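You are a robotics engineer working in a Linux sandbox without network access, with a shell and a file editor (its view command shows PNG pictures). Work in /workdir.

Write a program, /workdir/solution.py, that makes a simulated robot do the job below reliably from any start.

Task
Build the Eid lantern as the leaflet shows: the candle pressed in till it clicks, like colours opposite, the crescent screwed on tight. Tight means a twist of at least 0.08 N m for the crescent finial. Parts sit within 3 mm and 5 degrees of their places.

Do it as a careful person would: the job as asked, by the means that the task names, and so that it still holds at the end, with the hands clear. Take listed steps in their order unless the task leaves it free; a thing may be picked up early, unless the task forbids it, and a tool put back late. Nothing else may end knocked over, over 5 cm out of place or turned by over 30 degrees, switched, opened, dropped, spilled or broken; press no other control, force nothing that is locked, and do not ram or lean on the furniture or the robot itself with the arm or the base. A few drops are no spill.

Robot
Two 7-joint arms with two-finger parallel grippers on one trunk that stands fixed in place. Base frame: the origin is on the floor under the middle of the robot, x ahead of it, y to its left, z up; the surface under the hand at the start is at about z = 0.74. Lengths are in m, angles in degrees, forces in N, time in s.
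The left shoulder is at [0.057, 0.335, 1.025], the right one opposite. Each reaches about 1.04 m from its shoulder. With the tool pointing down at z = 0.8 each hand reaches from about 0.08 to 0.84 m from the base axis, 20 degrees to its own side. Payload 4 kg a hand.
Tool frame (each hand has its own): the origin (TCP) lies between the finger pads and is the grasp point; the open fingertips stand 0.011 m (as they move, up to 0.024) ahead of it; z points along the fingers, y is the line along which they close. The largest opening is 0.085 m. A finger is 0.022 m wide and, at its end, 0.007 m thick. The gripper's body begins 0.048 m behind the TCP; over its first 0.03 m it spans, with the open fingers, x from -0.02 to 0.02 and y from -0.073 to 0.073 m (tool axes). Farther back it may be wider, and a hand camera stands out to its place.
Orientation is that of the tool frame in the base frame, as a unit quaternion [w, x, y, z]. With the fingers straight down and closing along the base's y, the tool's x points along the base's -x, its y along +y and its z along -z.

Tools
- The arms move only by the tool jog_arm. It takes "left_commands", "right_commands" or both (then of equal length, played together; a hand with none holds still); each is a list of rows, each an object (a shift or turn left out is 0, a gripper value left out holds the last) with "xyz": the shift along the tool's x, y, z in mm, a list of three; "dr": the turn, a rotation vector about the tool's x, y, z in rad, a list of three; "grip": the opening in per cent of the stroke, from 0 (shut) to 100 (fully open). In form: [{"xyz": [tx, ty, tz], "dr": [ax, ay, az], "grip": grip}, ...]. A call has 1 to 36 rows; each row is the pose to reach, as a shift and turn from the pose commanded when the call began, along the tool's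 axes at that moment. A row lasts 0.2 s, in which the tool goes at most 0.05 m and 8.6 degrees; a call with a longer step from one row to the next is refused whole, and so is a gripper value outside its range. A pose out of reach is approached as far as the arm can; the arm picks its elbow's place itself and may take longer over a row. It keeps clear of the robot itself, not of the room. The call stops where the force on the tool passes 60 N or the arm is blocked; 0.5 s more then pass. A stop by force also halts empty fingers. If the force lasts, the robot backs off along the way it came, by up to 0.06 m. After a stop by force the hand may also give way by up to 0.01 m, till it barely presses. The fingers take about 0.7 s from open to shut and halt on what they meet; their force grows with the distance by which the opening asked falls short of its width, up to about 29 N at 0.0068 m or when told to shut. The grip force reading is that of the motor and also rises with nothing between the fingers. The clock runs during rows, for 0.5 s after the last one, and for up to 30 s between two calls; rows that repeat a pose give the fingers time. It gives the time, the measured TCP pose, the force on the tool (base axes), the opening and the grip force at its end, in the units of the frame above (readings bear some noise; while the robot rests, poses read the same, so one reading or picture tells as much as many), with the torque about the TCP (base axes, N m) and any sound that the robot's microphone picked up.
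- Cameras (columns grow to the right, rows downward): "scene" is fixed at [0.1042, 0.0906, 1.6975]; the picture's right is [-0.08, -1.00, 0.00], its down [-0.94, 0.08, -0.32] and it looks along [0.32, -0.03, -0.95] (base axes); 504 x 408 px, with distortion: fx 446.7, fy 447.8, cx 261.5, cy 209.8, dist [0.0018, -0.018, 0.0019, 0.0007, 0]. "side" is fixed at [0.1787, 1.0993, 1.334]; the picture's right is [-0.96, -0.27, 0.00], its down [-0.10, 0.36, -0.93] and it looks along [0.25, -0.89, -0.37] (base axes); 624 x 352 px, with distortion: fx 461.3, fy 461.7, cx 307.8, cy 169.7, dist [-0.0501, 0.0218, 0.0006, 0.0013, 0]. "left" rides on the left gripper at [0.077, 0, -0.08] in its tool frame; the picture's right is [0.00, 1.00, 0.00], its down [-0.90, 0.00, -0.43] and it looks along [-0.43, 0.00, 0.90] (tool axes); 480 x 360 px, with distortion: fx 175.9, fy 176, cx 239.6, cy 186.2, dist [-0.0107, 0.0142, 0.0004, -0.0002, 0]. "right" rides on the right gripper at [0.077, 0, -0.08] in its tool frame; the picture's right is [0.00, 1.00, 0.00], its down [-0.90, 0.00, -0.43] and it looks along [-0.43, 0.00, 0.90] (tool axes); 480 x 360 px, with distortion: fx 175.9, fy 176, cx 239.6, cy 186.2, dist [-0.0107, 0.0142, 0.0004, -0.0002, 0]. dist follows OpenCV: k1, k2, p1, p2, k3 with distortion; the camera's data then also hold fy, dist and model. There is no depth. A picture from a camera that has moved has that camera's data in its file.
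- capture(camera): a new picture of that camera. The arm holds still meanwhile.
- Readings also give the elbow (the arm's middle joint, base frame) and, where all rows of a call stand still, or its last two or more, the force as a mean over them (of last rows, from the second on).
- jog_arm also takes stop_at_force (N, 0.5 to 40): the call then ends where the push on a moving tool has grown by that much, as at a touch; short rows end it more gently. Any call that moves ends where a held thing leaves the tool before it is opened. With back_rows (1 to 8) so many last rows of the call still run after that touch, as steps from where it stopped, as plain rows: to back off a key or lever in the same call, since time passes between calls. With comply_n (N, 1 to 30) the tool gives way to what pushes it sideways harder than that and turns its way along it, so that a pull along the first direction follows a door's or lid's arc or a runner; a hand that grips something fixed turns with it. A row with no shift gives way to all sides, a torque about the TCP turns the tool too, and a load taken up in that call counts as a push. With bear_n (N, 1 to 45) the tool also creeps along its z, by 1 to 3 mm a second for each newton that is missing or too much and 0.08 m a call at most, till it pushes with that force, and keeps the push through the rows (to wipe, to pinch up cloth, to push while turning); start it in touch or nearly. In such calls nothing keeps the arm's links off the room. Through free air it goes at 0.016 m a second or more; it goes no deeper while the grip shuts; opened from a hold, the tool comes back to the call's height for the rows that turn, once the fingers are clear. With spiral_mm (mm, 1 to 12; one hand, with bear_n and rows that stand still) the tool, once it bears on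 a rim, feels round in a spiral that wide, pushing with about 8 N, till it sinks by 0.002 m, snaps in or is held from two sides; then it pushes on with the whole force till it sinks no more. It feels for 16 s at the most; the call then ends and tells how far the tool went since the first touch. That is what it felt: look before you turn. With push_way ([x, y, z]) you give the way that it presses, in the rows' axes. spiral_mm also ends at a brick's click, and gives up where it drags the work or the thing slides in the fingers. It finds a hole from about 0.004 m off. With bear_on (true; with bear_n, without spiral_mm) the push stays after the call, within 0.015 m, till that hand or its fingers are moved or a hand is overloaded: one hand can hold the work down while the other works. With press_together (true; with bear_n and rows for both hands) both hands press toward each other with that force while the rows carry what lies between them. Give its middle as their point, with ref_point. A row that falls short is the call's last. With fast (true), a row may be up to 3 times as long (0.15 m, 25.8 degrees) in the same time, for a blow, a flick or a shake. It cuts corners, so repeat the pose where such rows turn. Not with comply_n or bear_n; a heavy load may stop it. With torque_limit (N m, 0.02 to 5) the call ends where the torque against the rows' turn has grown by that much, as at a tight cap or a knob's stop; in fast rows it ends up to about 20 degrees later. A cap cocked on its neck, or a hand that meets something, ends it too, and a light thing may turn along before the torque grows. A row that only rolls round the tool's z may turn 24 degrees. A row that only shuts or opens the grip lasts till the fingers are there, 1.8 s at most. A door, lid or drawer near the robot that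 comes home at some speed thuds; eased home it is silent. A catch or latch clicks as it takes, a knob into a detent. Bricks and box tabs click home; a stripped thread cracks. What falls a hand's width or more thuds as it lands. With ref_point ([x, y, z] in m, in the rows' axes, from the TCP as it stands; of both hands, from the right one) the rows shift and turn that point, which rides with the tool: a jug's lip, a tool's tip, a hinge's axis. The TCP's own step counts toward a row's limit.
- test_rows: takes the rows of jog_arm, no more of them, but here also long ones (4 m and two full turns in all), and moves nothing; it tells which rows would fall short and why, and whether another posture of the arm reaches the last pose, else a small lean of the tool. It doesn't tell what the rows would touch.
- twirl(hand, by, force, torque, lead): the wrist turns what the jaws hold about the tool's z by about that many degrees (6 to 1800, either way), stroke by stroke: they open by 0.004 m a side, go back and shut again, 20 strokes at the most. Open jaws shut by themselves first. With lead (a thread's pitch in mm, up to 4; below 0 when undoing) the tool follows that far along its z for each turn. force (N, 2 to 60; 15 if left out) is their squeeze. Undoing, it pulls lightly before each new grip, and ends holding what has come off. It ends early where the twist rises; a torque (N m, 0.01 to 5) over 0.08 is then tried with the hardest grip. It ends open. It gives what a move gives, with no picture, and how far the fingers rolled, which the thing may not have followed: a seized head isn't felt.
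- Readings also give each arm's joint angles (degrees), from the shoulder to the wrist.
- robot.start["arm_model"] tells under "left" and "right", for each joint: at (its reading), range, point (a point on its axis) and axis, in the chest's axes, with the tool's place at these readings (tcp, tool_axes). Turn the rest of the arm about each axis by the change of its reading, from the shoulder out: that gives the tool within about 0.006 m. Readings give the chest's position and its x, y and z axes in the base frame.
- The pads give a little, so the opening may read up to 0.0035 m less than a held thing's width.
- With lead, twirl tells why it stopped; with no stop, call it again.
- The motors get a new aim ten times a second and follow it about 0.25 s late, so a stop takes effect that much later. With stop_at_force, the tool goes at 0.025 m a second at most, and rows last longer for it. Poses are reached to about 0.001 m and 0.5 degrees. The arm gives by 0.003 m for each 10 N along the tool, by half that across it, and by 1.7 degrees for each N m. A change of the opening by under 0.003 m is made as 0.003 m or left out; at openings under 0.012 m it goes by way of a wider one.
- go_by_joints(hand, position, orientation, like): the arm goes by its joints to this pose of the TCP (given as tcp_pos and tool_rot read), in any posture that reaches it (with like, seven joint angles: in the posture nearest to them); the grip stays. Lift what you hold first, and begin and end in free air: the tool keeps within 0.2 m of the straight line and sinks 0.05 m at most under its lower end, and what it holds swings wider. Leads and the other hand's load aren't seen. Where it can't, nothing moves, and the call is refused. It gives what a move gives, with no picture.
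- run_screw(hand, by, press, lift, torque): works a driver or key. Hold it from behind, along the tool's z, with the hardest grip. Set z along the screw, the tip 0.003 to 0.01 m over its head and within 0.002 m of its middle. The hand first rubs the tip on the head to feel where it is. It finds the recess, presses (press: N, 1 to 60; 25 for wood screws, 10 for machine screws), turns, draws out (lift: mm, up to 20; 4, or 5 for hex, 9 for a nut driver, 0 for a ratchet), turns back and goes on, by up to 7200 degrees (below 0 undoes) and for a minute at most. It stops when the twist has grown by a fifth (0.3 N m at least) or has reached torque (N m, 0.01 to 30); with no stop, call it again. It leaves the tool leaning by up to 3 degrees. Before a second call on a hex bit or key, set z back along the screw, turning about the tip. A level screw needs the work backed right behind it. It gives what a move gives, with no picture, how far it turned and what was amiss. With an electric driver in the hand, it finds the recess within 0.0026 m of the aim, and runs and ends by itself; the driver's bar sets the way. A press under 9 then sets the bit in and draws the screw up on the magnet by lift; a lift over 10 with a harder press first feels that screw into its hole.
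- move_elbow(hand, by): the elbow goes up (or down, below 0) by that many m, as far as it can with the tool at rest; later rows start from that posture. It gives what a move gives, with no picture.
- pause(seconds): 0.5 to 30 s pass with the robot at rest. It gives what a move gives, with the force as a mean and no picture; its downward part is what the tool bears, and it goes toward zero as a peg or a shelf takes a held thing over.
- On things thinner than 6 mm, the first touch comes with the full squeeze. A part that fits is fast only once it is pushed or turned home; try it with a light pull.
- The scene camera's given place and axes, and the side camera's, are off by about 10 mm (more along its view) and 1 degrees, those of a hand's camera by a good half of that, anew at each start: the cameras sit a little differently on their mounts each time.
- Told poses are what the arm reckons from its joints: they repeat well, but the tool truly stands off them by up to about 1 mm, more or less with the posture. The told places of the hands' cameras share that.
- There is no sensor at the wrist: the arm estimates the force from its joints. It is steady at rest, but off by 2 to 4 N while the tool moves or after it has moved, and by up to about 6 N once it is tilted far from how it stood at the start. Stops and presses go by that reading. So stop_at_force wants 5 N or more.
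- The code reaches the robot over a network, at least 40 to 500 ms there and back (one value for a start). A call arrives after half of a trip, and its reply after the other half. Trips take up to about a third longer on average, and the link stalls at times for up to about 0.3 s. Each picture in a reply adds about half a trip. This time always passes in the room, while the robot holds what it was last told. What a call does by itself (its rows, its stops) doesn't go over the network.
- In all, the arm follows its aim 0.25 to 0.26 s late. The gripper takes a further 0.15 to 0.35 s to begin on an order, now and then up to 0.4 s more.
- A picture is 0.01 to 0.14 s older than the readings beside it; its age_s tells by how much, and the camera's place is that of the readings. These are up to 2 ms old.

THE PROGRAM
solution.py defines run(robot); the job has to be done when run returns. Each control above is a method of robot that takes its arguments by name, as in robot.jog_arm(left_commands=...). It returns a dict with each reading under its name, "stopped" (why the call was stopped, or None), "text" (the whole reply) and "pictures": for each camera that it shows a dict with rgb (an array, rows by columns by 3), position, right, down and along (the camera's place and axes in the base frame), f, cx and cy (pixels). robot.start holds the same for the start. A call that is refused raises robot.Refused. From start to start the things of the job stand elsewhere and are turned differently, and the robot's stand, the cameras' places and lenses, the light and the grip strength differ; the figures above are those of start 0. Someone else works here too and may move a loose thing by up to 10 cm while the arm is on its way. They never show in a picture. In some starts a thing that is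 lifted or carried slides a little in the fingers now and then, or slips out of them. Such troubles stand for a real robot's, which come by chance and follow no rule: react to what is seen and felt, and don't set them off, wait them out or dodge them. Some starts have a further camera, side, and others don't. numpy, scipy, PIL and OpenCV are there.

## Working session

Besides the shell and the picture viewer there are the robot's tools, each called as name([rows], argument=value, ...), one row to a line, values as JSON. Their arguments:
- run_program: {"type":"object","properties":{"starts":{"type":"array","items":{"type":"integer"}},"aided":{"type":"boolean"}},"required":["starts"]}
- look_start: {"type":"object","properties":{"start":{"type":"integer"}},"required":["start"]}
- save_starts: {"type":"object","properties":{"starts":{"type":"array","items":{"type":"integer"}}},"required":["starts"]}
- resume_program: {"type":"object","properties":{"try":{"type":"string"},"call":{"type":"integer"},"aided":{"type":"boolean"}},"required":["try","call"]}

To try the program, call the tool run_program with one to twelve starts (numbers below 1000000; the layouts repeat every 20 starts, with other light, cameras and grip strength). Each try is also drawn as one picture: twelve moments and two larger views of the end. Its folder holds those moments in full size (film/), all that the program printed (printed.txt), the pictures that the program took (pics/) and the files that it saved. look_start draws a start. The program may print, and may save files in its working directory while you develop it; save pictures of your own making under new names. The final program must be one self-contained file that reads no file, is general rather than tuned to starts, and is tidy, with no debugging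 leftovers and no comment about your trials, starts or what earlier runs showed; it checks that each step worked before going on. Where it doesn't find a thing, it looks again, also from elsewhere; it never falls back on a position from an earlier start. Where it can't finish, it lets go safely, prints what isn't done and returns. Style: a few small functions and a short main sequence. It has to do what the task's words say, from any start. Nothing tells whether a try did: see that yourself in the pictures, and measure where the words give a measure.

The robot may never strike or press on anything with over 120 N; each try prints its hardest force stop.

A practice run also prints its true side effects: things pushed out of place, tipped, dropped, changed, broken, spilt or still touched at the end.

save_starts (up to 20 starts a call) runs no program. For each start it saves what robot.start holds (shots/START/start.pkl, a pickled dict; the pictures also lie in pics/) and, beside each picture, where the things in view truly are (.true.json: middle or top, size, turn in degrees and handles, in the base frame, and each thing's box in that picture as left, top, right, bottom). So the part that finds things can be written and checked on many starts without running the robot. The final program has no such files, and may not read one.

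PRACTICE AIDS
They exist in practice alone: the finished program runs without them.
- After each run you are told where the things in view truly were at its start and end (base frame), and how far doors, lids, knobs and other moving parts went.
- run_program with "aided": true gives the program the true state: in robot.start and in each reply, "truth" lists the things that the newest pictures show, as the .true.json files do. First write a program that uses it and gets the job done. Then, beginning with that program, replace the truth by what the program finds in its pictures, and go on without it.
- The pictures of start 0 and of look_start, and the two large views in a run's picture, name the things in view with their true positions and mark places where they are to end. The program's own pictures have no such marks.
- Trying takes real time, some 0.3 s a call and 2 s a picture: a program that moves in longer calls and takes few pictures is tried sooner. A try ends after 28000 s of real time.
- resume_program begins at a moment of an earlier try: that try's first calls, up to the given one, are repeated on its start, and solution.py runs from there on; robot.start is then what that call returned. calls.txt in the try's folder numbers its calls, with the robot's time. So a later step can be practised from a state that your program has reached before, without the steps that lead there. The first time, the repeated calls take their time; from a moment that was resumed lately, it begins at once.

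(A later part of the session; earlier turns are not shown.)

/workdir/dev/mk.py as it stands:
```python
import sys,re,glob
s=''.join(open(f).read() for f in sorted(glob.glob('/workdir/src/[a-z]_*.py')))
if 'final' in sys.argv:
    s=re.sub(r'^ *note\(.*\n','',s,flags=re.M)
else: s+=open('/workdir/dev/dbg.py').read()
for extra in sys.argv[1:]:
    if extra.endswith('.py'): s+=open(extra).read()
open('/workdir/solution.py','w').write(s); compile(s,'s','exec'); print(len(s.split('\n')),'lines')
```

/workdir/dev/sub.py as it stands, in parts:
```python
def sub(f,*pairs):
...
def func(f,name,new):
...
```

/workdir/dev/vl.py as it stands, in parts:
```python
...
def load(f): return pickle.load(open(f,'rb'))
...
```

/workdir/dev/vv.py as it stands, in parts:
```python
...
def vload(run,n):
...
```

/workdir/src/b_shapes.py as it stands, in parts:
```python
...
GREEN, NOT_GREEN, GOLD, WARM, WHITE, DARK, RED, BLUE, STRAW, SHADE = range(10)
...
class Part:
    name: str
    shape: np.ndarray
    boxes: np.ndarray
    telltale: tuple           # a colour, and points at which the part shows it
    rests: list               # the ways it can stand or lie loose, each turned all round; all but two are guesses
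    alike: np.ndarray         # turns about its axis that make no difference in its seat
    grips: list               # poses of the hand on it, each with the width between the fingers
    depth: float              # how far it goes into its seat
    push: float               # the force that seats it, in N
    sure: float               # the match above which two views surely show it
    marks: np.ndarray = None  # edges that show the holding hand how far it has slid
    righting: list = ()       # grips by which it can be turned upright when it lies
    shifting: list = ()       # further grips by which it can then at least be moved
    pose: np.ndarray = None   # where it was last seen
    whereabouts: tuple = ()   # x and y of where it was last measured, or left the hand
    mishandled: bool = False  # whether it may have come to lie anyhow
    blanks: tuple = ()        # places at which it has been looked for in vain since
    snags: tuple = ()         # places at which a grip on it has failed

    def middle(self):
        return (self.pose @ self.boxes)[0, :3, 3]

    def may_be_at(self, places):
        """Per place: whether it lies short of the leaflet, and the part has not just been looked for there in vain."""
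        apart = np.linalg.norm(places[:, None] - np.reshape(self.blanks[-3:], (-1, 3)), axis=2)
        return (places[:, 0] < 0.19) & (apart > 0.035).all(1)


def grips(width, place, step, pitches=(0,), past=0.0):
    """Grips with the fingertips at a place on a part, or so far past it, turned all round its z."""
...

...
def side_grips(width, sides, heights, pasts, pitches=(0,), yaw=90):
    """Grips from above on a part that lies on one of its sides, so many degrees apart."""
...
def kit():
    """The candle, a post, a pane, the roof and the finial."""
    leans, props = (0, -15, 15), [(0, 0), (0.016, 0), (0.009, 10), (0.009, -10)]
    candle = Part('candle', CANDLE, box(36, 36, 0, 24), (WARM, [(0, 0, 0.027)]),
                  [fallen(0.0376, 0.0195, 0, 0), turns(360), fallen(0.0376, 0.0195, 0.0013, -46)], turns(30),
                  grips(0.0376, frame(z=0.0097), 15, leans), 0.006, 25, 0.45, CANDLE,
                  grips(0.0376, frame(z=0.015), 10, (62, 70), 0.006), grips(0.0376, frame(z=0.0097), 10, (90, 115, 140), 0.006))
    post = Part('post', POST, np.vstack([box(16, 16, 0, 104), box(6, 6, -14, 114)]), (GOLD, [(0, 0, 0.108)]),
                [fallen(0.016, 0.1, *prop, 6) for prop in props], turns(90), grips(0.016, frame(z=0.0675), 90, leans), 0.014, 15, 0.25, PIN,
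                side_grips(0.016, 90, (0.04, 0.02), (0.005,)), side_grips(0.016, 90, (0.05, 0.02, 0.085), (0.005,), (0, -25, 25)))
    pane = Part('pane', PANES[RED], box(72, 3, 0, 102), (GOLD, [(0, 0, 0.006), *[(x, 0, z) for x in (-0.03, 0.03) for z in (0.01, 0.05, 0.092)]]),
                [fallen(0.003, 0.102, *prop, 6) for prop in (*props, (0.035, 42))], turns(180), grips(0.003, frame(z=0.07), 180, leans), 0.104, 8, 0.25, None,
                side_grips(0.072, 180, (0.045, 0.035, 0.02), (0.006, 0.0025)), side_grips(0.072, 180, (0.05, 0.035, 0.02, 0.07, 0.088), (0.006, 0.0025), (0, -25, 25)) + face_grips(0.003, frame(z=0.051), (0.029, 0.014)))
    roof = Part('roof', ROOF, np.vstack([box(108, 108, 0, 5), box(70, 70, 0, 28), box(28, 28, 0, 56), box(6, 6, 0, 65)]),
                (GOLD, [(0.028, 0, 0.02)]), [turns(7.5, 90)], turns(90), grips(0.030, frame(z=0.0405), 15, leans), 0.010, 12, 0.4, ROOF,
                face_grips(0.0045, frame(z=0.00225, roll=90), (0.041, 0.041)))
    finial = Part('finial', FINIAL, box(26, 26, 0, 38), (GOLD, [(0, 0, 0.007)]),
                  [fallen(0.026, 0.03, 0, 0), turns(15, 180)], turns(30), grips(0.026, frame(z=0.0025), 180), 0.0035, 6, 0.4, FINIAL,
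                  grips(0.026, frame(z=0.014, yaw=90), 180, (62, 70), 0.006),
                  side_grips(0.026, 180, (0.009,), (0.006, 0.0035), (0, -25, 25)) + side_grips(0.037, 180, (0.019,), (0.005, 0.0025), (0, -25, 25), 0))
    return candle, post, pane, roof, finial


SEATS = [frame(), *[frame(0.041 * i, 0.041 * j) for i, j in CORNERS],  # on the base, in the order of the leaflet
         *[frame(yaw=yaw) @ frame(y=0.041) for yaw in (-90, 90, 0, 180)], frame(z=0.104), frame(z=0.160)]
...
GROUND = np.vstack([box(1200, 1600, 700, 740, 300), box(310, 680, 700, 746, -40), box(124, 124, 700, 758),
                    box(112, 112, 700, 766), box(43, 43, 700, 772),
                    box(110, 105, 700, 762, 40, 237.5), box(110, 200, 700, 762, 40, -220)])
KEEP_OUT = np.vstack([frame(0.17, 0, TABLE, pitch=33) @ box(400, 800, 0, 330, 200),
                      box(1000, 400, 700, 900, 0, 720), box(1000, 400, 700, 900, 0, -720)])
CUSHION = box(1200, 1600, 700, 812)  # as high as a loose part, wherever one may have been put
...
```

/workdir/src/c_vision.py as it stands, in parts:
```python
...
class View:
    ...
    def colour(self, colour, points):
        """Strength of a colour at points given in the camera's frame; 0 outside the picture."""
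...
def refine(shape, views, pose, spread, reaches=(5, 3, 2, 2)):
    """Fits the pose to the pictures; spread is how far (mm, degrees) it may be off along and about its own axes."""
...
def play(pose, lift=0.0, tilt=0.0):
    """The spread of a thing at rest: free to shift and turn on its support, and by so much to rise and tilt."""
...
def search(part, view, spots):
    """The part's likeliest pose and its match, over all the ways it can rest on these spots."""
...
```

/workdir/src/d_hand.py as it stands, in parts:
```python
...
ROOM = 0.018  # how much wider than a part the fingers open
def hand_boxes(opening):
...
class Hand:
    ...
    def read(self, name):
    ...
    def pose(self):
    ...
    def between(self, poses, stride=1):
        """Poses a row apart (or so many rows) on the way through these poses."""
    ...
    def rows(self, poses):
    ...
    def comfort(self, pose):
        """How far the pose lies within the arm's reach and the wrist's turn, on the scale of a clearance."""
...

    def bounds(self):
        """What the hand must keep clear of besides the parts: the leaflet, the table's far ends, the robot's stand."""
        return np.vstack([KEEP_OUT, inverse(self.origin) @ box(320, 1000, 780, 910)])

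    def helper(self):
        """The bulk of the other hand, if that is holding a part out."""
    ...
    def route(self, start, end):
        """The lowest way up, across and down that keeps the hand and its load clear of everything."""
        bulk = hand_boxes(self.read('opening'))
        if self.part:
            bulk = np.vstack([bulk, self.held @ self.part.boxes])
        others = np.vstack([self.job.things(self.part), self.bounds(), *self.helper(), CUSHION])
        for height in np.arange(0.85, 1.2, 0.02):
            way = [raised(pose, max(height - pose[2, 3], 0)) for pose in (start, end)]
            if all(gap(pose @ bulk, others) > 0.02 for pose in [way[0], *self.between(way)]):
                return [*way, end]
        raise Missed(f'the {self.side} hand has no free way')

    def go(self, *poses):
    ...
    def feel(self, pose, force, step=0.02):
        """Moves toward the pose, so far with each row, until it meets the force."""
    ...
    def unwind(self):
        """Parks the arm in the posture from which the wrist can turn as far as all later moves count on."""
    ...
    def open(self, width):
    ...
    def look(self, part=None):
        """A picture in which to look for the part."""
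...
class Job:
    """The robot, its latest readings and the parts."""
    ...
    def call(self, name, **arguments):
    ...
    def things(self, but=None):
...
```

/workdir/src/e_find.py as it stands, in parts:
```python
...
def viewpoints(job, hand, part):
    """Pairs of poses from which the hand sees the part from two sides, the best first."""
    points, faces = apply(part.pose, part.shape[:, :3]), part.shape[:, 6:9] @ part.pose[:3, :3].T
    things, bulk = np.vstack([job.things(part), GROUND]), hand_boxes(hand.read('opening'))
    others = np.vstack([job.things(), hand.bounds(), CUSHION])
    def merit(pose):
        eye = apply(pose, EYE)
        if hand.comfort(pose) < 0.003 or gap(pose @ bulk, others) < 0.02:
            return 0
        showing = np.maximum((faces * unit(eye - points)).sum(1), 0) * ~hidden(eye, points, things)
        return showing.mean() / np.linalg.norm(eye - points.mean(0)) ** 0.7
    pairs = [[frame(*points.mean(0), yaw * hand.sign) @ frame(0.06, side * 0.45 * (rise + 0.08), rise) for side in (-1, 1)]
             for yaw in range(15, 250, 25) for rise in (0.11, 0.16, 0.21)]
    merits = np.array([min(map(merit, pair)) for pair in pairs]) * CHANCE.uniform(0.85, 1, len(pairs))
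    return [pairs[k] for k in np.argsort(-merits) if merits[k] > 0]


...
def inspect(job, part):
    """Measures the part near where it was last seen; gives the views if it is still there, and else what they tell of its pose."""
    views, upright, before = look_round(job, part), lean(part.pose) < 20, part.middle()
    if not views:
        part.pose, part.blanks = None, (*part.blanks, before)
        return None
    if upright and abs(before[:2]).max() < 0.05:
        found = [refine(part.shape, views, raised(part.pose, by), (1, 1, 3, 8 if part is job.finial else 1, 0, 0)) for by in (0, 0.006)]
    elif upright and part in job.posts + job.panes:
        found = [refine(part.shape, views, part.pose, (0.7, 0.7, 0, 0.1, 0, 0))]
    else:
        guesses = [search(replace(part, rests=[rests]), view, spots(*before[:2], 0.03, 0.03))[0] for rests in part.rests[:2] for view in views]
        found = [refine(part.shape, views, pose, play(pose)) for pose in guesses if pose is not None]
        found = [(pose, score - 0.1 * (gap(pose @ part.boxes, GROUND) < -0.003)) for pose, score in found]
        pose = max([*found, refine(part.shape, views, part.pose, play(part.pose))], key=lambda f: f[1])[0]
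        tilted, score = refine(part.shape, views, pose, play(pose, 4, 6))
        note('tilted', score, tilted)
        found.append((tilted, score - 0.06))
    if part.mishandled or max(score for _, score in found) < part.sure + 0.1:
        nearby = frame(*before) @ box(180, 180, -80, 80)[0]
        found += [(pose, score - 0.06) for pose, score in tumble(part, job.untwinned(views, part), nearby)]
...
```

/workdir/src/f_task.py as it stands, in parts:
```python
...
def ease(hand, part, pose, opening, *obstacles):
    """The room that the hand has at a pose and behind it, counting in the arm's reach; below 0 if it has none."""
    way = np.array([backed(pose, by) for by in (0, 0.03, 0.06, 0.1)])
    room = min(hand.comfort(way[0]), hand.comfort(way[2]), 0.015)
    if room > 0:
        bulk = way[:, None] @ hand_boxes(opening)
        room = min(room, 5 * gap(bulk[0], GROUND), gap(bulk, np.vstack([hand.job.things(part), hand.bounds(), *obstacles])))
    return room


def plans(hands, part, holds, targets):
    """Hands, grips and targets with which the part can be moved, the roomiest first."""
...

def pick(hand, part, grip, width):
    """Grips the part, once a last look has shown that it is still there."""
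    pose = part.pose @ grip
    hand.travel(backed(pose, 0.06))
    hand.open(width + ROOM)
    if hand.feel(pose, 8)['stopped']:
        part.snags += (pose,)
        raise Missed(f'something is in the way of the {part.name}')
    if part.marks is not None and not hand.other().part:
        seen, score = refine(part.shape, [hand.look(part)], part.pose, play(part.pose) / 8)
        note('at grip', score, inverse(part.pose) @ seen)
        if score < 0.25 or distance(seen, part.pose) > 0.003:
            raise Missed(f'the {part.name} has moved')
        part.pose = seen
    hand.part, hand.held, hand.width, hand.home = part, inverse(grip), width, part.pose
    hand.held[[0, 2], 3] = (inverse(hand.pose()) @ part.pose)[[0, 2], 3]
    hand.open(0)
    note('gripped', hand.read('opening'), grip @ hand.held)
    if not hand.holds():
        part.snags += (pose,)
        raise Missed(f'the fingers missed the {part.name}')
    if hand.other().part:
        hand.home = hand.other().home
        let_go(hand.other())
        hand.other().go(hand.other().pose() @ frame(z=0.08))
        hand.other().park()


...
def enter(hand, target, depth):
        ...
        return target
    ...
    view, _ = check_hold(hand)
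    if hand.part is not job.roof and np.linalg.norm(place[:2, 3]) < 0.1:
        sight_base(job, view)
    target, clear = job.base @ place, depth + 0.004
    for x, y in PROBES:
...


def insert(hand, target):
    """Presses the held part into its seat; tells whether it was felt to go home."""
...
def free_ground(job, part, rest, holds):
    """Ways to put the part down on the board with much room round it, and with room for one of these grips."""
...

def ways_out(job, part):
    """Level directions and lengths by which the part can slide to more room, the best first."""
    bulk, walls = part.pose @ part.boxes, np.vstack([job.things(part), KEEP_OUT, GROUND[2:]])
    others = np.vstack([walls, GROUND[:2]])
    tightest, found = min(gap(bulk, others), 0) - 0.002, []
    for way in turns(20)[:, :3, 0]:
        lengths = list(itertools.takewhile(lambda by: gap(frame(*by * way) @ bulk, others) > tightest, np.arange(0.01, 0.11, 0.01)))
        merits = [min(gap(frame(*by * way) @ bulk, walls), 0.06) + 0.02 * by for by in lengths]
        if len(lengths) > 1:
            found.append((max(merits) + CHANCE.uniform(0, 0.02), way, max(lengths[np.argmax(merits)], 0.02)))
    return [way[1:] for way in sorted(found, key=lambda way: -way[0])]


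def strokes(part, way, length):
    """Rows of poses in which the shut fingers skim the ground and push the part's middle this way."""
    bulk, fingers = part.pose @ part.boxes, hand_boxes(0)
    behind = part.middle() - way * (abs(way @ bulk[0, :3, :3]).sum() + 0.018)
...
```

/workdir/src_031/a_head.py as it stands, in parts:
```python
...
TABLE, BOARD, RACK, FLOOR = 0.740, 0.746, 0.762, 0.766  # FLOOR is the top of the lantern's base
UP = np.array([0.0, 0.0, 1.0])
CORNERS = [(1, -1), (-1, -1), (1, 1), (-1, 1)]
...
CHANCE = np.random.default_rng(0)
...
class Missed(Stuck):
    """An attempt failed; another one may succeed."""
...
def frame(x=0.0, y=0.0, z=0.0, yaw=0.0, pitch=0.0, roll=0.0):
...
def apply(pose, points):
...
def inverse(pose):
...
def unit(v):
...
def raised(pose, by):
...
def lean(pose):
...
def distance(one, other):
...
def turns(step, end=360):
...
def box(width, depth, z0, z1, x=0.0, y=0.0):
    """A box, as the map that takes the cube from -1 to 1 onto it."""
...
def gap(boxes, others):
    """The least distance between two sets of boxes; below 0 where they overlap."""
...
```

View /workdir/v/m.png

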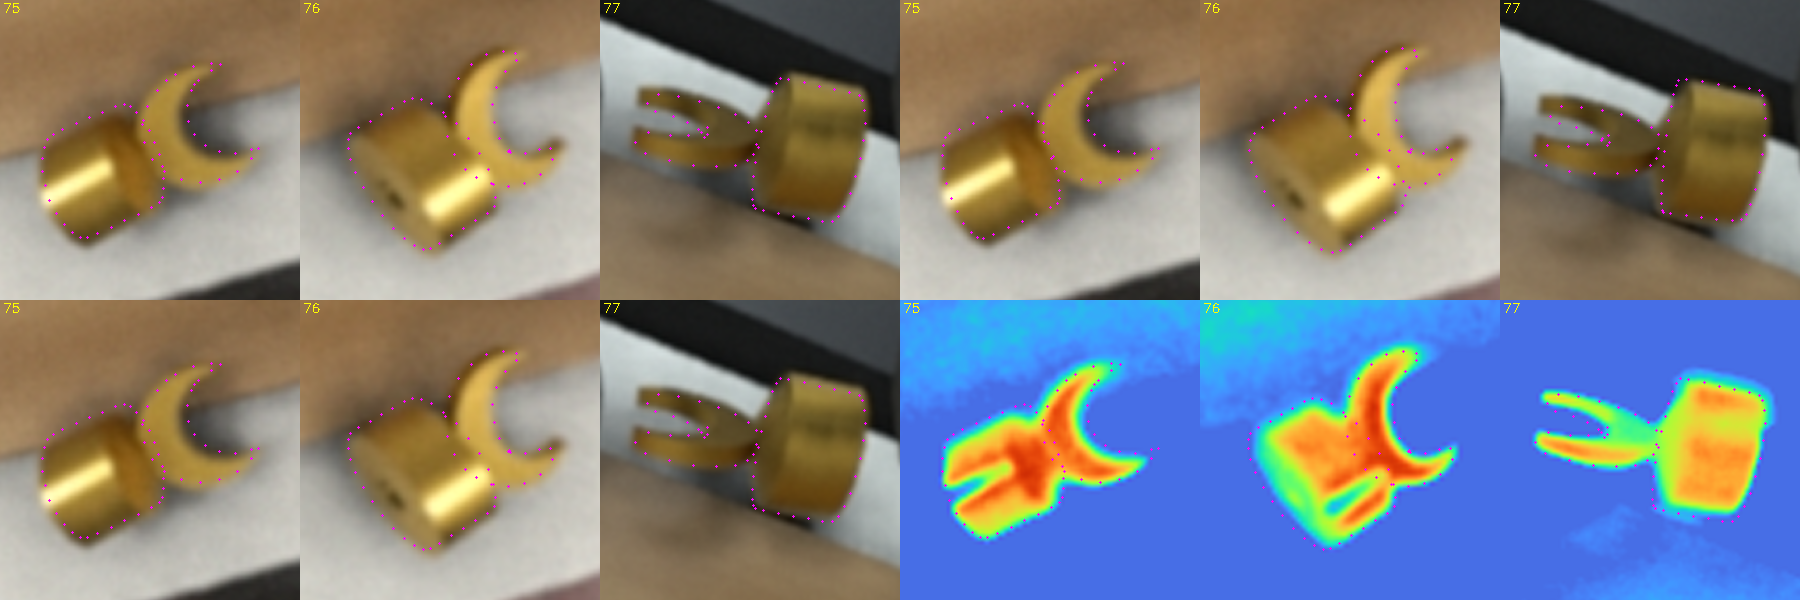

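```bash
cd /workdir && cat > dev/e_edge.py <<'E'
import sys; sys.argv=['x']
exec(open('/workdir/dev/vv.py').read().split("if __name__")[0])
for R,n in (('039_start57',75),('039_start57',84),('039_start39',6),('039_start39',12),('039_start74',6),('039_start51',6),('039_start58',6)):
    d,v=vload(R,n); xs=np.arange(-0.30,-0.17,0.001)
    for y in (-0.1,0.1):
        c=v.colour(WHITE,apply(inverse(v.pose),np.c_[xs,xs*0+y,xs*0+TABLE])); k=xs[np.nan_to_num(c)>0.8]
        print(R,n,d['origin'][:2,3].round(3),y,(k.min().round(3),k.max().round(3)) if len(k) else None)
E
python3 dev/e_edge.py; cat > dev/off.py <<'E'
import glob,pickle,time
exec(''.join(open(f).read() for f in sorted(glob.glob('/workdir/src/[a-z]_*.py'))))
np.set_printoptions(suppress=True,precision=1,linewidth=200)
def note(*a,**k): pass
def six(T): return np.r_[T[:3,3]*1000,Rotation.from_matrix(T[:3,:3]).as_euler('ZYX',degrees=True)]
class Rob: start=pickle.load(open('/workdir/shots/0/start.pkl','rb'))
def make(x,y,done):
    job=Job(Rob)
    for h in job.hands: h.origin=frame(x,y)
    for p,s in list(zip(job.parts,SEATS))[:done]: p.pose=job.base@s
    return job
E
cat > dev/e_p17.py <<'E'
exec(open('/workdir/dev/off.py').read())
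job=make(0.417,0.057,10); f=job.finial; f.pose=frame(-.2082,-.1726,.7535,10.7,-28,91)
for name,holds in (('right old',f.righting),('shift old',f.shifting),('right',grips(0.026, frame(z=0.014, yaw=90), 15, (62, 70), 0.006)),('right2',grips(0.026, frame(z=0.014, yaw=90), 15, (62, 70), 0.0035)),('shift',side_grips(0.026, 15, (0.009,), (0.006, 0.0035), (0, -25, 25)))):
    r=[(ease(h,f,f.pose@g,w+ROOM),h.side,lean(f.pose@g),six(f.pose@g),h.comfort(f.pose@g),gap(f.pose@g@hand_boxes(w+ROOM),GROUND),gap(f.pose@g@hand_boxes(w+ROOM),h.bounds())) for h in job.hands for g,w in holds if lean(f.pose@g)<55]
    print(name,len(r))
    for a in sorted(r,key=lambda a:-a[0])[:5]: print('  %.1f %s %.0f'%(a[0]*1000,a[1],a[2]),a[3],np.array(a[4:])*1000)
E
python3 dev/e_p17.py
```

```text
039_start57 75 [0.42 0.06] -0.1 (np.float64(-0.271), np.float64(-0.195))
039_start57 75 [0.42 0.06] 0.1 None
039_start57 84 [0.42 0.06] -0.1 (np.float64(-0.236), np.float64(-0.196))
039_start57 84 [0.42 0.06] 0.1 (np.float64(-0.237), np.float64(-0.197))
039_start39 6 [0.57 0.01] -0.1 (np.float64(-0.225), np.float64(-0.191))
039_start39 6 [0.57 0.01] 0.1 (np.float64(-0.226), np.float64(-0.191))
039_start39 12 [0.57 0.01] -0.1 (np.float64(-0.227), np.float64(-0.192))
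039_start39 12 [0.57 0.01] 0.1 (np.float64(-0.223), np.float64(-0.19))
039_start74 6 [0.52 0.01] -0.1 (np.float64(-0.238), np.float64(-0.202))
039_start74 6 [0.52 0.01] 0.1 (np.float64(-0.239), np.float64(-0.204))
039_start51 6 [0.46 0.01] -0.1 (np.float64(-0.216), np.float64(-0.182))
039_start51 6 [0.46 0.01] 0.1 (np.float64(-0.214), np.float64(-0.182))
039_start58 6 [ 0.42 -0.04] -0.1 (np.float64(-0.3), np.float64(-0.199))
039_start58 6 [ 0.42 -0.04] 0.1 (np.float64(-0.233), np.float64(-0.198))
right old 4
  -59.1 right 34 [-211.9 -193.9  767.7  110.9  -18.4  -29.7] [-59.1  -7.9 -65. ]
  -67.9 right 39 [-211.  -196.   766.8  115.3  -25.3  -31.3] [-63.2  -8.9 -65.1]
  -87.2 left 39 [-211.  -196.   766.8  115.3  -25.3  -31.3] [ 25.8  -8.9 -65.1]
  -90.3 left 34 [-211.9 -193.9  767.7  110.9  -18.4  -29.7] [ 39.2  -7.9 -65. ]
shift old 48
  -1.8 right 3 [-205.5 -191.7  773.    11.1   -3.     0.9] [ -1.8   7.3 -60.9]
  -1.8 right 3 [-205.5 -191.7  773.  -168.9    3.    -0.9] [ -1.8   7.3 -17. ]
  -2.0 right 3 [-205.4 -191.7  770.5   11.1   -3.     0.9] [ -2.    4.8 -60.8]
  -2.0 right 3 [-205.4 -191.7  770.5 -168.9    3.    -0.9] [ -2.    4.8 -17. ]
  -3.1 left 28 [-214.5 -183.3  768.8  -78.8    0.9   28. ] [ -3.1  -4.7 -75.1]
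right 28
  -2.6 right 53 [-192.8 -192.4  763.7   79.8  -19.5   50.9] [ -2.6 -18.   27.9]
  -12.6 right 21 [-203.7 -192.3  769.6  100.4  -20.9    2.1] [-12.6  -1.3 -16.8]
  -15.0 left 29 [-203.3 -194.5  768.6  100.1  -28.9    2.3] [ 25.7  -2.5 -15. ]
  -15.8 right 29 [-203.3 -194.5  768.6  100.1  -28.9    2.3] [-15.8  -2.5 -15. ]
  -16.8 left 21 [-203.7 -192.3  769.6  100.4  -20.9    2.1] [ 39.2  -1.3 -16.8]
right2 28
  -2.6 right 53 [-191.  -193.2  765.2   79.8  -19.5   50.9] [ -2.6 -19.8  28.9]
  -12.5 right 21 [-203.5 -193.2  772.   100.4  -20.9    2.1] [-12.5   1.  -16.6]
  -14.7 left 29 [-203.  -195.7  770.8  100.1  -28.9    2.3] [ 25.3  -0.3 -14.7]
  -15.8 right 29 [-203.  -195.7  770.8  100.1  -28.9    2.3] [-15.8  -0.3 -14.7]
  -16.6 left 21 [-203.5 -193.2  772.   100.4  -20.9    2.1] [ 38.8   1.  -16.6]
shift 168
  -0.1 left 27 [-211.3 -175.1  768.9  -84.8  -23.4   14.2] [ -0.1  -1.4 -56.6]
  -0.1 left 27 [-212.  -174.2  771.2  -84.8  -23.4   14.2] [ -0.1   0.8 -57.3]
  -0.7 right 48 [-218.5 -176.4  765.1   83.6   17.2  -45.5] [  -0.7  -13.6 -102.8]
  -0.7 right 48 [-220.2 -175.7  766.7   83.6   17.2  -45.5] [  -0.7  -11.9 -104.5]
  -1.4 right 52 [-193.6 -186.6  764.1   82.3  -17.6   50.1] [ -1.4 -17.3  27.4]
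```

```bash
cd /workdir && cat > dev/x_probe.py <<'E'

def run(robot):
    job=Job(robot)
    for hand in job.hands:
        hand.origin=np.eye(4); hand.unwind()
    hand=job.hands[0]; hand.go(frame(0.33,0.1,1.05,90)); hand.open(0.044)
    for y in (-0.134,0.0,0.1):
      for x,z,yaw,pitch,roll in [(0.212,0.772,100,-21,2),(0.212,0.772,90,0,0),(0.19,0.772,90,0,0),(0.17,0.772,90,0,0),(0.19,0.772,0,0,0),(0.19,0.772,180,0,0),(0.12,0.85,90,0,0),(0.12,0.80,90,0,0),(0.12,0.77,90,0,0),(0.12,0.72,90,0,0)]:
        P=frame(x,y,z,yaw,pitch,roll)
        t=job.call('test_rows',**hand.rows(hand.between([hand.pose(),raised(P,0.2),raised(P,0.1),raised(P,0.05),P],7)))['text']
        print(x,y,z,yaw,'OK' if 'fall short' not in t else t[:330].replace('\n',' '))
E
python3 dev/mk.py dev/x_probe.py; python3 -c "
import cv2,numpy as np
a=cv2.imread('runs/039_start57/pics/000_side.png');b=cv2.imread('runs/039_start57/pics/000_scene.png')
a=cv2.resize(a,None,fx=1.6,fy=1.6);b=cv2.resize(b,None,fx=a.shape[0]/b.shape[0],fy=a.shape[0]/b.shape[0])
cv2.imwrite('v/m.png',np.hstack([a,b[:a.shape[0]]]))"
```

```text
1279 lines
```

run_program(starts=[57], aided=true)

```text
start 57: the program ran to its end; ended at 23 s after 36 calls; force stops 0; side effects: none; picture: runs/040_start57/film.png
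truly, at the start (base frame, m): corner post middle [0.422, 0.327, 0.812], turned -90.0 degrees; corner post middle [0.422, 0.262, 0.812], turned -90.0 degrees; corner post middle [0.492, 0.327, 0.812], turned -90.0 degrees; corner post middle [0.492, 0.262, 0.812], turned -90.0 degrees; red window pane middle [0.422, -0.113, 0.797], turned -90.0 degrees; blue window pane middle [0.422, -0.213, 0.797], turned -90.0 degrees; red window pane middle [0.492, -0.213, 0.797], turned -90.0 degrees; blue window pane middle [0.492, -0.113, 0.797], turned -90.0 degrees; lantern roof middle [0.324, 0.286, 0.778], turned 122.0 degrees; battery candle middle [0.304, 0.051, 0.764], turned -149.0 degrees; crescent finial middle [0.213, -0.134, 0.753], turned 15.0 degrees; leaflet middle [0.708, -0.033, 0.873], turned -81.0 degrees; lantern base middle [0.417, 0.057, 0.759], turned -90.0 degrees; lantern jig middle [0.377, 0.057, 0.751], turned -90.0 degrees
truly, at the end (base frame, m): corner post middle [0.422, 0.327, 0.812], turned -90.0 degrees; corner post middle [0.422, 0.262, 0.812], turned -90.0 degrees; corner post middle [0.492, 0.327, 0.812], turned -90.0 degrees; corner post middle [0.492, 0.262, 0.812], turned -90.0 degrees; red window pane middle [0.422, -0.113, 0.797], turned -90.0 degrees; blue window pane middle [0.422, -0.213, 0.797], turned -90.0 degrees; red window pane middle [0.492, -0.213, 0.797], turned -90.0 degrees; blue window pane middle [0.492, -0.113, 0.797], turned -90.0 degrees; lantern roof middle [0.324, 0.286, 0.778], turned 122.0 degrees; battery candle middle [0.304, 0.051, 0.764], turned -149.0 degrees; crescent finial middle [0.213, -0.134, 0.753], turned 15.0 degrees; lantern base middle [0.417, 0.057, 0.759], turned -90.0 degrees; lantern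 jig middle [0.377, 0.057, 0.751], turned -90.0 degrees
0.212 -0.134 0.772 100 OK
0.212 -0.134 0.772 90 OK
0.19 -0.134 0.772 90 OK
0.17 -0.134 0.772 90 OK
0.19 -0.134 0.772 0 OK
0.19 -0.134 0.772 180 OK
0.12 -0.134 0.85 90 OK
0.12 -0.134 0.8 90 OK
0.12 -0.134 0.77 90 OK
0.12 -0.134 0.72 90 left hand would fall short: row 5 (row 5: the arm would meet the robot's body; short by 0.046 m and 0.0 degrees; no clear posture reaches the last pose from here)
0.212 0.0 0.772 100 OK
0.212 0.0 0.772 90 OK
0.19 0.0 0.772 90 OK
0.17 0.0 0.772 90 OK
0.19 0.0 0.772 0 OK
0.19 0.0 0.772 180 OK
0.12 0.0 0.85 90 OK
0.12 0.0 0.8 90 OK
0.12 0.0 0.77 90 OK
0.12 0.0 0.72 90 left hand would fall short: row 4 (row 4: the arm would meet the robot's body; short by 0.046 m and 0.0 degrees; no clear posture reaches the last pose from here)
0.212 0.1 0.772 100 OK
0.212 0.1 0.772 90 OK
0.19 0.1 0.772 90 OK
0.17 0.1 0.772 90 OK
0.19 0.1 0.772 0 OK
0.19 0.1 0.772 180 OK
0.12 0.1 0.85 90 OK
0.12 0.1 0.8 90 OK
0.12 0.1 0.77 90 OK
0.12 0.1 0.72 90 left hand would fall short: row 4 (row 4: the arm would meet the robot's body; short by 0.046 m and 0.0 degrees; no clear posture reaches the last pose from here)
```

View /workdir/v/m.png

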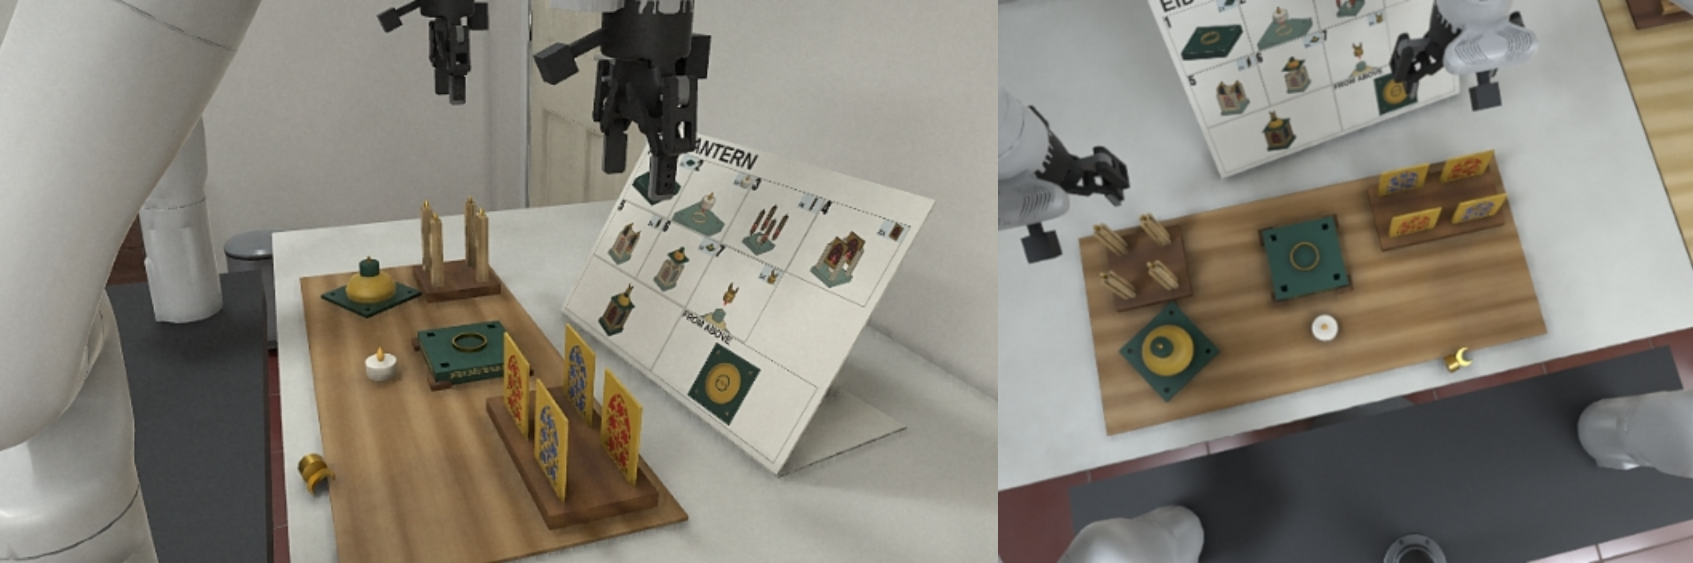

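```bash
cd /workdir && grep -rn "780, 910\|780,910" src_0*/ dev/*.py | head -5; grep -n "bounds" src_020/*.py src_015/*.py | head
```

```text
src_015/d_hand.py:136:        return np.vstack([KEEP_OUT, inverse(hand.origin) @ box(320, 1000, 780, 910)])
src_020/d_hand.py:140:        return np.vstack([KEEP_OUT, inverse(hand.origin) @ box(320, 1000, 780, 910), *helpers])
src_025/d_hand.py:149:        return np.vstack([KEEP_OUT, inverse(hand.origin) @ box(320, 1000, 780, 910), *helpers])
src_031/d_hand.py:66:        return np.vstack([KEEP_OUT, inverse(self.origin) @ box(320, 1000, 780, 910)])
src_020/d_hand.py:71:        others = np.vstack([self.job.things(self.part), self.job.bounds(self), CUSHION])
src_020/d_hand.py:137:    def bounds(self, hand):
src_020/e_find.py:98:    others = np.vstack([job.things(), job.bounds(hand), CUSHION])
src_020/f_task.py:9:        room = min(room, 5 * gap(bulk[0], GROUND), gap(bulk, np.vstack([job.things(part), job.bounds(hand)])))
src_015/d_hand.py:68:        others = np.vstack([self.job.things(self.part), self.job.bounds(self), CUSHION])
src_015/d_hand.py:134:    def bounds(self, hand):
src_015/e_find.py:97:    others = np.vstack([job.things(), job.bounds(hand), CUSHION])
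src_015/f_task.py:9:        room = min(room, 5 * gap(bulk[0], GROUND), gap(bulk, np.vstack([job.things(part), job.bounds(hand)])))
```

```bash
cd /workdir && for s in 51 55; do awk '/TRY call.*roof/{c++} /TRY call.*finial/{c=0} c>=1' runs/039_start$s/log.txt | cut -c1-170 | grep -v RIM | awk 'NR<12 || !/lower/ || ++k%5==0'; echo; done; python3 - <<'E'
import glob,re,numpy as np,collections
D=collections.defaultdict(list)
for f in glob.glob('runs/03[29]_*/log.txt'):
    if 'start58' in f: continue
    name=None
    for l in open(f):
        if ' plan ' in l: name=l.split(' plan ')[1].split()[0]
        m=re.search(r'at grip (\S+) \[(\S+) (\S+) (\S+)',l)
        if m: v=list(map(float,m.groups())); D[name].append((v[0],np.linalg.norm(v[1:])))
for k,v in D.items():
    v=np.array(v); print(k,len(v),np.percentile(v[:,0],[0,5,50]).round(2),np.percentile(v[:,1],[50,90,100]).round(1),v[v[:,1]>2].round(2).tolist())
E
```

```text
 547 #65 TRY call 239 roof 
 560 #67 tilted 0.698 [-146.1 46.2 746.8 24.9 0.1 -0.1] 
 560 #67 inspect roof 0.696 [-146.1 46.2 746.0 24.9 0.0 0.0]  TRUE [-146.0 46.0 778.0] y-65.0 t0
 560 #67 plan roof left 15 0.03 [-146.1 46.2 809.6 129.9 0.0 0.0] [-0.3 0.0 933.6 104.9 0.0 0.0] 
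 570 #68 at grip 0.599 [-0.2 0.4 0.0 0.0 0.0 0.0] 
 573 #68 gripped 0.0295 [-0.2 0.7 -0.1 0.0 0.0 0.0] 
 576 #69 hold 0.544 [-1.1 0.8 -2.3 3.7 0.0 0.0]  TRUE [0.0 0.0 935.0] y-86.0 t2
 579 #69 lower 14 [-1.4 0.2 13.8 3.6 0.3 0.3] False False [1.1 0.9 1.7]  TRUE [0.0 -1.0 916.0] y-86.0 t2
 582 #69 lower 5 [-0.4 -0.7 10.5 3.6 0.4 0.1] True False [-0.4 -0.2 3.0]  TRUE [1.0 -1.0 913.0] y-86.0 t1
 583 #69 lower 14.5 [-0.3 1.0 14.1 3.6 0.3 0.3] False False [-0.7 -0.9 -0.2]  TRUE [3.0 0.0 917.0] y-86.0 t1
 585 #69 lower 5 [0.3 -0.4 10.6 3.6 0.2 0.1] True False [-1.6 1.7 2.7]  TRUE [4.0 -2.0 913.0] y-86.0 t0
 594 #69 lower 14.6 [-0.9 1.0 14.5 3.6 0.2 0.1] False False [1.9 1.7 -1.5]  TRUE [-2.0 0.0 917.0] y-86.0 t0
 605 #69 lower 5 [0.6 -0.1 10.6 3.6 0.1 0.1] True False [0.5 0.2 1.7]  TRUE [3.0 -3.0 913.0] y-86.0 t0
 614 #69 lower 14.5 [-0.3 0.6 14.4 3.6 0.2 0.1] False False [1.5 0.7 -0.6]  TRUE [1.0 3.0 917.0] y-86.0 t0
 625 #69 lower 5 [0.1 -0.2 10.6 3.6 0.2 0.2] True False [0.6 0.4 3.1]  TRUE [-2.0 -3.0 913.0] y-86.0 t0
 633 #69 MISS the roof does not go in 
 636 #70 hold 0.525 [1.3 -1.6 0.9 0.4 0.0 0.0]  TRUE [-145.0 47.0 820.0] y-64.0 t0
 639 #70 lower 20 [0.4 -0.5 19.8 0.6 0.2 0.1] False False [-1.5 0.1 0.7]  TRUE [-146.0 46.0 797.0] y-64.0 t0
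 646 #70 TRY call 287 roof 
 653 #72 tilted 0.718 [-146.8 46.5 746.9 25.6 -0.0 0.1] 
 653 #72 tumble [71.5 71.5 65.8 65.8 59.5] [-146.8 46.6 751.6 25.6 0.1 179.9] 
 653 #72 inspect roof 0.715 [-146.7 46.5 746.0 25.6 0.0 0.0]  TRUE [-147.0 46.0 778.0] y-64.0 t0
 653 #72 plan roof left 15 0.03 [-146.7 46.5 809.6 130.6 0.0 0.0] [-0.3 0.0 933.6 104.9 0.0 0.0] 
 669 #73 at grip 0.59 [-0.3 0.6 0.0 0.0 0.0 0.0] 
 672 #73 gripped 0.0295 [-0.3 1.0 -0.5 0.0 0.0 0.0] 
 675 #74 hold 0.537 [-0.5 -0.0 -0.2 0.4 0.0 0.0]  TRUE [0.0 -1.0 937.0] y-90.0 t0
 684 #74 lower -12 [0.4 -0.4 -0.1 0.5 -0.2 -0.3] True False [1.1 1.6 2.2]  TRUE [1.0 0.0 903.0] y-90.0 t0

 390 #57 TRY call 216 roof 
 407 #59 tilted 0.667 [-117.4 227.2 746.8 36.1 0.1 -0.2] 
 407 #59 inspect roof 0.692 [-117.7 227.1 746.0 35.9 0.0 0.0]  TRUE [-120.0 226.0 778.0] y-144.0 t0
 407 #59 plan roof left 15 0.03 [-117.7 227.1 809.6 140.9 0.0 0.0] [-1.0 -0.1 933.6 105.1 0.0 0.0] 
 416 #60 at grip 0.549 [-0.6 0.6 0.0 0.1 0.0 0.0] 
 418 #60 gripped 0.0296 [-0.2 0.7 0.4 0.0 0.0 0.0] 
 422 #61 hold 0.539 [-0.7 -0.4 -3.2 3.6 0.0 0.0]  TRUE [-2.0 -1.0 935.0] y-176.0 t0
 424 #61 lower 14 [0.3 0.7 13.8 3.7 -0.2 0.0] False False [-0.4 0.0 0.6]  TRUE [0.0 0.0 917.0] y-176.0 t0
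 426 #61 lower 5 [-0.4 -0.6 10.0 3.7 -0.1 -0.1] True False [-0.2 -0.3 1.9]  TRUE [0.0 -1.0 913.0] y-176.0 t0
 427 #61 lower 14 [0.9 0.6 13.6 3.7 -0.2 0.1] False False [-1.1 2.7 -2.9]  TRUE [3.0 0.0 917.0] y-176.0 t0
 429 #61 lower 5 [0.4 -0.1 9.8 3.7 -0.2 0.0] True False [-0.6 2.4 0.7]  TRUE [2.0 -1.0 913.0] y-176.0 t0
 436 #61 lower 14 [-0.1 0.4 14.0 3.7 -0.2 0.1] False False [0.5 2.4 -2.3]  TRUE [-3.0 0.0 917.0] y-176.0 t0
 445 #61 lower 5 [0.3 -0.3 10.0 3.7 -0.1 -0.1] True False [-2.2 2.9 1.7]  TRUE [1.0 -2.0 913.0] y-176.0 t0
 452 #61 lower 13.9 [-0.1 1.2 13.6 3.7 -0.2 0.1] False False [2.1 0.9 -1.9]  TRUE [-1.0 4.0 917.0] y-176.0 t0
 461 #61 lower 5 [0.1 -0.4 9.9 3.7 -0.2 0.1] True False [1.4 1.0 2.3]  TRUE [-3.0 -2.0 913.0] y-176.0 t0
 468 #61 MISS the roof does not go in 
 471 #62 hold 0.522 [-0.2 0.1 -3.1 1.4 0.0 0.0]  TRUE [-120.0 228.0 817.0] y-142.0 t0
 472 #62 lower 20 [0.3 -0.6 19.9 1.2 0.0 0.0] False False [-1.7 0.9 0.0]  TRUE [-119.0 226.0 799.0] y-143.0 t0
 479 #62 TRY call 264 roof 
 484 #64 tilted 0.715 [-116.8 226.8 746.5 37.3 0.4 -0.2] 
 484 #64 tumble [71.9 71.9 65.5 65.5 62.6] [-117.1 227.1 751.0 -52.6 -0.1 179.9] 
 484 #64 inspect roof 0.719 [-116.8 226.9 746.0 37.3 0.0 0.0]  TRUE [-119.0 226.0 778.0] y-142.0 t0
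 484 #64 plan roof left 15 0.03 [-116.8 226.9 809.6 142.3 0.0 0.0] [-1.0 -0.1 933.6 105.1 0.0 0.0] 
 495 #65 at grip 0.542 [-0.6 0.8 0.0 0.0 0.0 0.0] 
 497 #65 gripped 0.0296 [-0.3 1.0 -0.0 0.0 0.0 0.0] 
 501 #66 hold 0.521 [-0.6 -0.1 -0.4 0.1 0.0 0.0]  TRUE [-1.0 -1.0 936.0] y-180.0 t0
 508 #66 lower -12 [0.2 -0.4 -0.3 -0.1 0.0 0.2] True False [0.5 2.1 2.6]  TRUE [0.0 -1.0 903.0] y-180.0 t0

candle 22 [-0.07  0.    0.55] [0.6 1.  1.8] []
post 79 [0.3  0.44 0.55] [0.4 1.8 2.3] [[0.58, 2.33], [0.47, 2.05], [0.57, 2.16], [0.46, 2.02], [0.54, 2.26]]
roof 25 [-0.    0.05  0.54] [0.6 1.2 1.9] []
finial 42 [-0.    0.33  0.57] [0.6 2.  5.7] [[0.5, 2.47], [0.33, 2.1], [0.44, 2.52], [0.43, 5.71], [0.41, 2.69]]
```

```bash
cd /workdir && python3 - <<'E'
import sys; sys.path.insert(0,'dev')
from sub import *
sub('a_head.py',("UP = np.array","BRINK = -0.237  # x of the table's near edge\nUP = np.array"))
sub('b_shapes.py',
("""    snags: tuple = ()         # places at which a grip on it has failed
""","""    snags: tuple = ()         # places at which a grip on it has failed
    glimpses: tuple = ()      # views from between the fingers that put it elsewhere than it was measured
"""),
("grips(0.026, frame(z=0.014, yaw=90), 180, (62, 70), 0.006),","grips(0.026, frame(z=0.014), 15, (62, 70), 0.006),"),
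("side_grips(0.026, 180, (0.009,), (0.006, 0.0035), (0, -25, 25))","side_grips(0.026, 15, (0.009,), (0.006, 0.0035), (0, -25, 25))"))
sub('d_hand.py',
('''    def bounds(self):
        """What the hand must keep clear of besides the parts: the leaflet, the table's far ends, the robot's stand."""
        return np.vstack([KEEP_OUT, inverse(self.origin) @ box(320, 1000, 780, 910)])

''',''),
("self.job.things(self.part), self.bounds(),","self.job.things(self.part), KEEP_OUT,"))
sub('b_shapes.py',("KEEP_OUT = np.vstack([frame(0.17, 0, TABLE, pitch=33) @ box(400, 800, 0, 330, 200),\n","KEEP_OUT = np.vstack([frame(0.17, 0, TABLE, pitch=33) @ box(400, 800, 0, 330, 200),  # the leaflet, the table's ends\n"))
sub('e_find.py',("job.things(), hand.bounds(), CUSHION","job.things(), KEEP_OUT, CUSHION"),
('''        return None
    if upright and abs''','''        return None
    views, part.glimpses = [*views, *part.glimpses], ()
    if upright and abs'''),
("found = [refine(part.shape, views, pose, play(pose)) for pose in guesses if pose is not None]",
 "spin = np.array([10 * (part is job.finial), 0, 0])\n        found = [refine(part.shape, views, pose, play(pose) + np.r_[0, 0, 0, spin]) for pose in guesses if pose is not None]"))
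sub('f_task.py',("hand.job.things(part), hand.bounds(), *obstacles","hand.job.things(part), KEEP_OUT, *obstacles"),
('''def pick(hand, part, grip, width):
''','''def centre(hand, part, grip):
    """Looks whether the part is between the open fingers, and centres them on it."""
    view = hand.look(part)
    seen, score = refine(part.shape, [view], part.pose, play(part.pose) / 8)
    note('at grip', score, inverse(part.pose) @ seen)
    off = distance(seen, part.pose)
    if score < 0.25 or off > (0.007 if score > 0.4 and lean(seen) < 20 else 0.003):
        part.glimpses = (view,) if score > 0.25 else ()
        raise Missed(f'the {part.name} has moved')
    part.pose = seen
    if off > 0.0025:
        hand.feel(seen @ grip, 8)


def pick(hand, part, grip, width):
'''),
('''        seen, score = refine(part.shape, [hand.look(part)], part.pose, play(part.pose) / 8)
        note('at grip', score, inverse(part.pose) @ seen)
        if score < 0.25 or distance(seen, part.pose) > 0.003:
            raise Missed(f'the {part.name} has moved')
        part.pose = seen
''','''        centre(hand, part, grip)
'''),
('''    if hand.part is not job.roof and np.linalg.norm(place[:2, 3]) < 0.1:
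''','''    if hand.part is job.roof:
        hand.go(raised(target @ inverse(hand.held), depth + 0.025))
    elif np.linalg.norm(place[:2, 3]) < 0.1:
'''))
func('f_task.py','ways_out','''
def ways_out(job, part):
    """Level directions and lengths by which the part can slide to more room, the best first."""
    bulk, walls = part.pose @ part.boxes, np.vstack([job.things(part), KEEP_OUT, GROUND[2:]])
    others = np.vstack([walls, GROUND[:2]])
    tightest, found = min(gap(bulk, others), 0) - 0.002, []
    def free(shift):
        safe = unit(shift)[0] > 0.5 or (part.middle() + shift)[0] > BRINK + 0.07
        return safe and gap(frame(*shift) @ bulk, others) > tightest
    for way in turns(20)[:, :3, 0]:
        lengths = list(itertools.takewhile(lambda by: free(by * way), np.arange(0.01, 0.11, 0.01)))
        merits = [min(gap(frame(*by * way) @ bulk, walls), 0.06) + 0.02 * by for by in lengths]
        if len(lengths) > 1:
            found.append((max(merits) + CHANCE.uniform(0, 0.02), way, max(lengths[np.argmax(merits)], 0.02)))
    return [way[1:] for way in sorted(found, key=lambda way: -way[0])]
''')
E
grep -n "bounds" src/*.py dev/x_*.py; cat > dev/e_p17.py <<'E'
exec(open('/workdir/dev/off.py').read())
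job=make(0.417,0.057,10); f=job.finial
for P in (frame(-.2082,-.1726,.7535,10.7,-28,91),frame(-.2094,-.1739,.7608,8.9,-21.8,106),frame(-.1,-.1,.759,40,0,90),frame(-.1,-.1,.759,-140,50,90),frame(-.15,.1,.759,100,0,90)):
    f.pose=P; print(six(P))
    t=time.time(); T=free_ground(job,f,frame(),f.grips); p=plans(job.hands,f,f.righting,T); print(' right',len(T),len(p),round(time.time()-t,1))
    for a in p[:2]: print('   %.1f'%(a[0]*1000),a[1].side,six(P@a[2]),six(a[4]@a[2]))
    if not p:
        t=time.time(); T=free_ground(job,f,f.rests[0][0],f.righting); print(len(T),round(time.time()-t,1)); p=plans(job.hands,f,f.shifting,[a@b for a in T for b in f.alike]); print(' shift',len(p),round(time.time()-t,1))
        for a in p[:3]: print('   %.1f'%(a[0]*1000),a[1].side,a[3],six(P@a[2]),six(a[4]@a[2]),six(a[4]))
E
python3 dev/e_p17.py; cat dev/res.sh
```

```text
[-208.2 -172.6  753.5   10.7  -28.    91. ]
 right 46 0 0.4
35 2.1
 shift 520 8.3
   15.0 left 0.026 [-205.7 -181.6  773.4  101.2   -0.9    2. ] [-150.    6.  779.   90.    0.    0.] [-150.   15.  759.    0.  -30.   90.]
   15.0 left 0.026 [-205.7 -181.6  773.4  101.2   -0.9    2. ] [-147.     5.2  779.    60.     0.     0. ] [-142.5   13.   759.   -30.   -30.    90. ]
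   15.0 left 0.026 [-205.7 -181.6  773.4  101.2   -0.9    2. ] [-153.  -154.8  779.   120.     0.     0. ] [-157.5 -147.   759.    30.   -30.    90. ]
[-209.4 -173.9  760.8    8.9  -21.8  106. ]
 right 46 16 0.4
   1.8 left [-204.8 -199.   769.9  109.8  -42.5  -10. ] [-146.   174.9  768.2   75.    62.     0. ]
   1.8 left [-204.8 -199.   769.9  109.8  -42.5  -10. ] [-139.1  170.9  768.2   45.    62.     0. ]
[-100. -100.  759.   40.    0.   90.]
 right 46 42 0.6
   12.5 left [ -85.7 -117.   774.5  130.   -28.     0. ] [-142.3  173.4  768.2   60.    62.    -0. ]
   12.5 right [ -85.7 -117.   774.5  130.   -28.     0. ] [-142.3 -173.4  768.2  -60.    62.     0. ]
[-100. -100.  759. -140.   50.   90.]
 right 46 20 0.4
   8.9 right [-115.3  -83.8  774.4  -52.7  -27.9    5.7] [-164.9 -196.   768.2  165.    62.     0. ]
   8.9 right [-115.3  -83.8  774.4  -52.7  -27.9    5.7] [-139.1 -210.9  768.2  -45.    62.    -0. ]
[-150.  100.  759.  100.    0.   90.]
 right 46 0 0.4
35 1.4
 shift 533 6.0
   15.0 right 0.026 [-141.1  101.6  776.5 -170.    -0.     0. ] [-155.2 -163.   776.5 -150.     0.     0. ] [-163.  -167.5  759.   120.     0.    90. ]
   15.0 right 0.026 [-141.1  101.6  779.  -170.    -0.     0. ] [-155.2 -163.   779.  -150.     0.     0. ] [-163.  -167.5  759.   120.     0.    90. ]
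   15.0 right 0.037 [-131.3  103.3  776.3  -80.    -0.    -0. ] [-146.5 -162.   776.3 -120.     0.     0. ] [-163.  -152.5  759.    60.     0.    90. ]
#!/bin/bash
# res.sh run call [steps] [drop names]
cat > /workdir/dev/x_cfg.py <<F
DROP=dict(names=($4),stop='none',p=1.0,far=0.4); SEED=${5:-0}
STATE='$(ls -d /workdir/runs/$1)/s$(printf %03d $2).pkl'; STEPS=${3:-1}
F
cd /workdir; python3 dev/mk.py dev/x_drop.py dev/x_resume.py dev/x_cfg.py
```

```bash
cd /workdir && python3 dev/mk.py
```

```text
1283 lines
```

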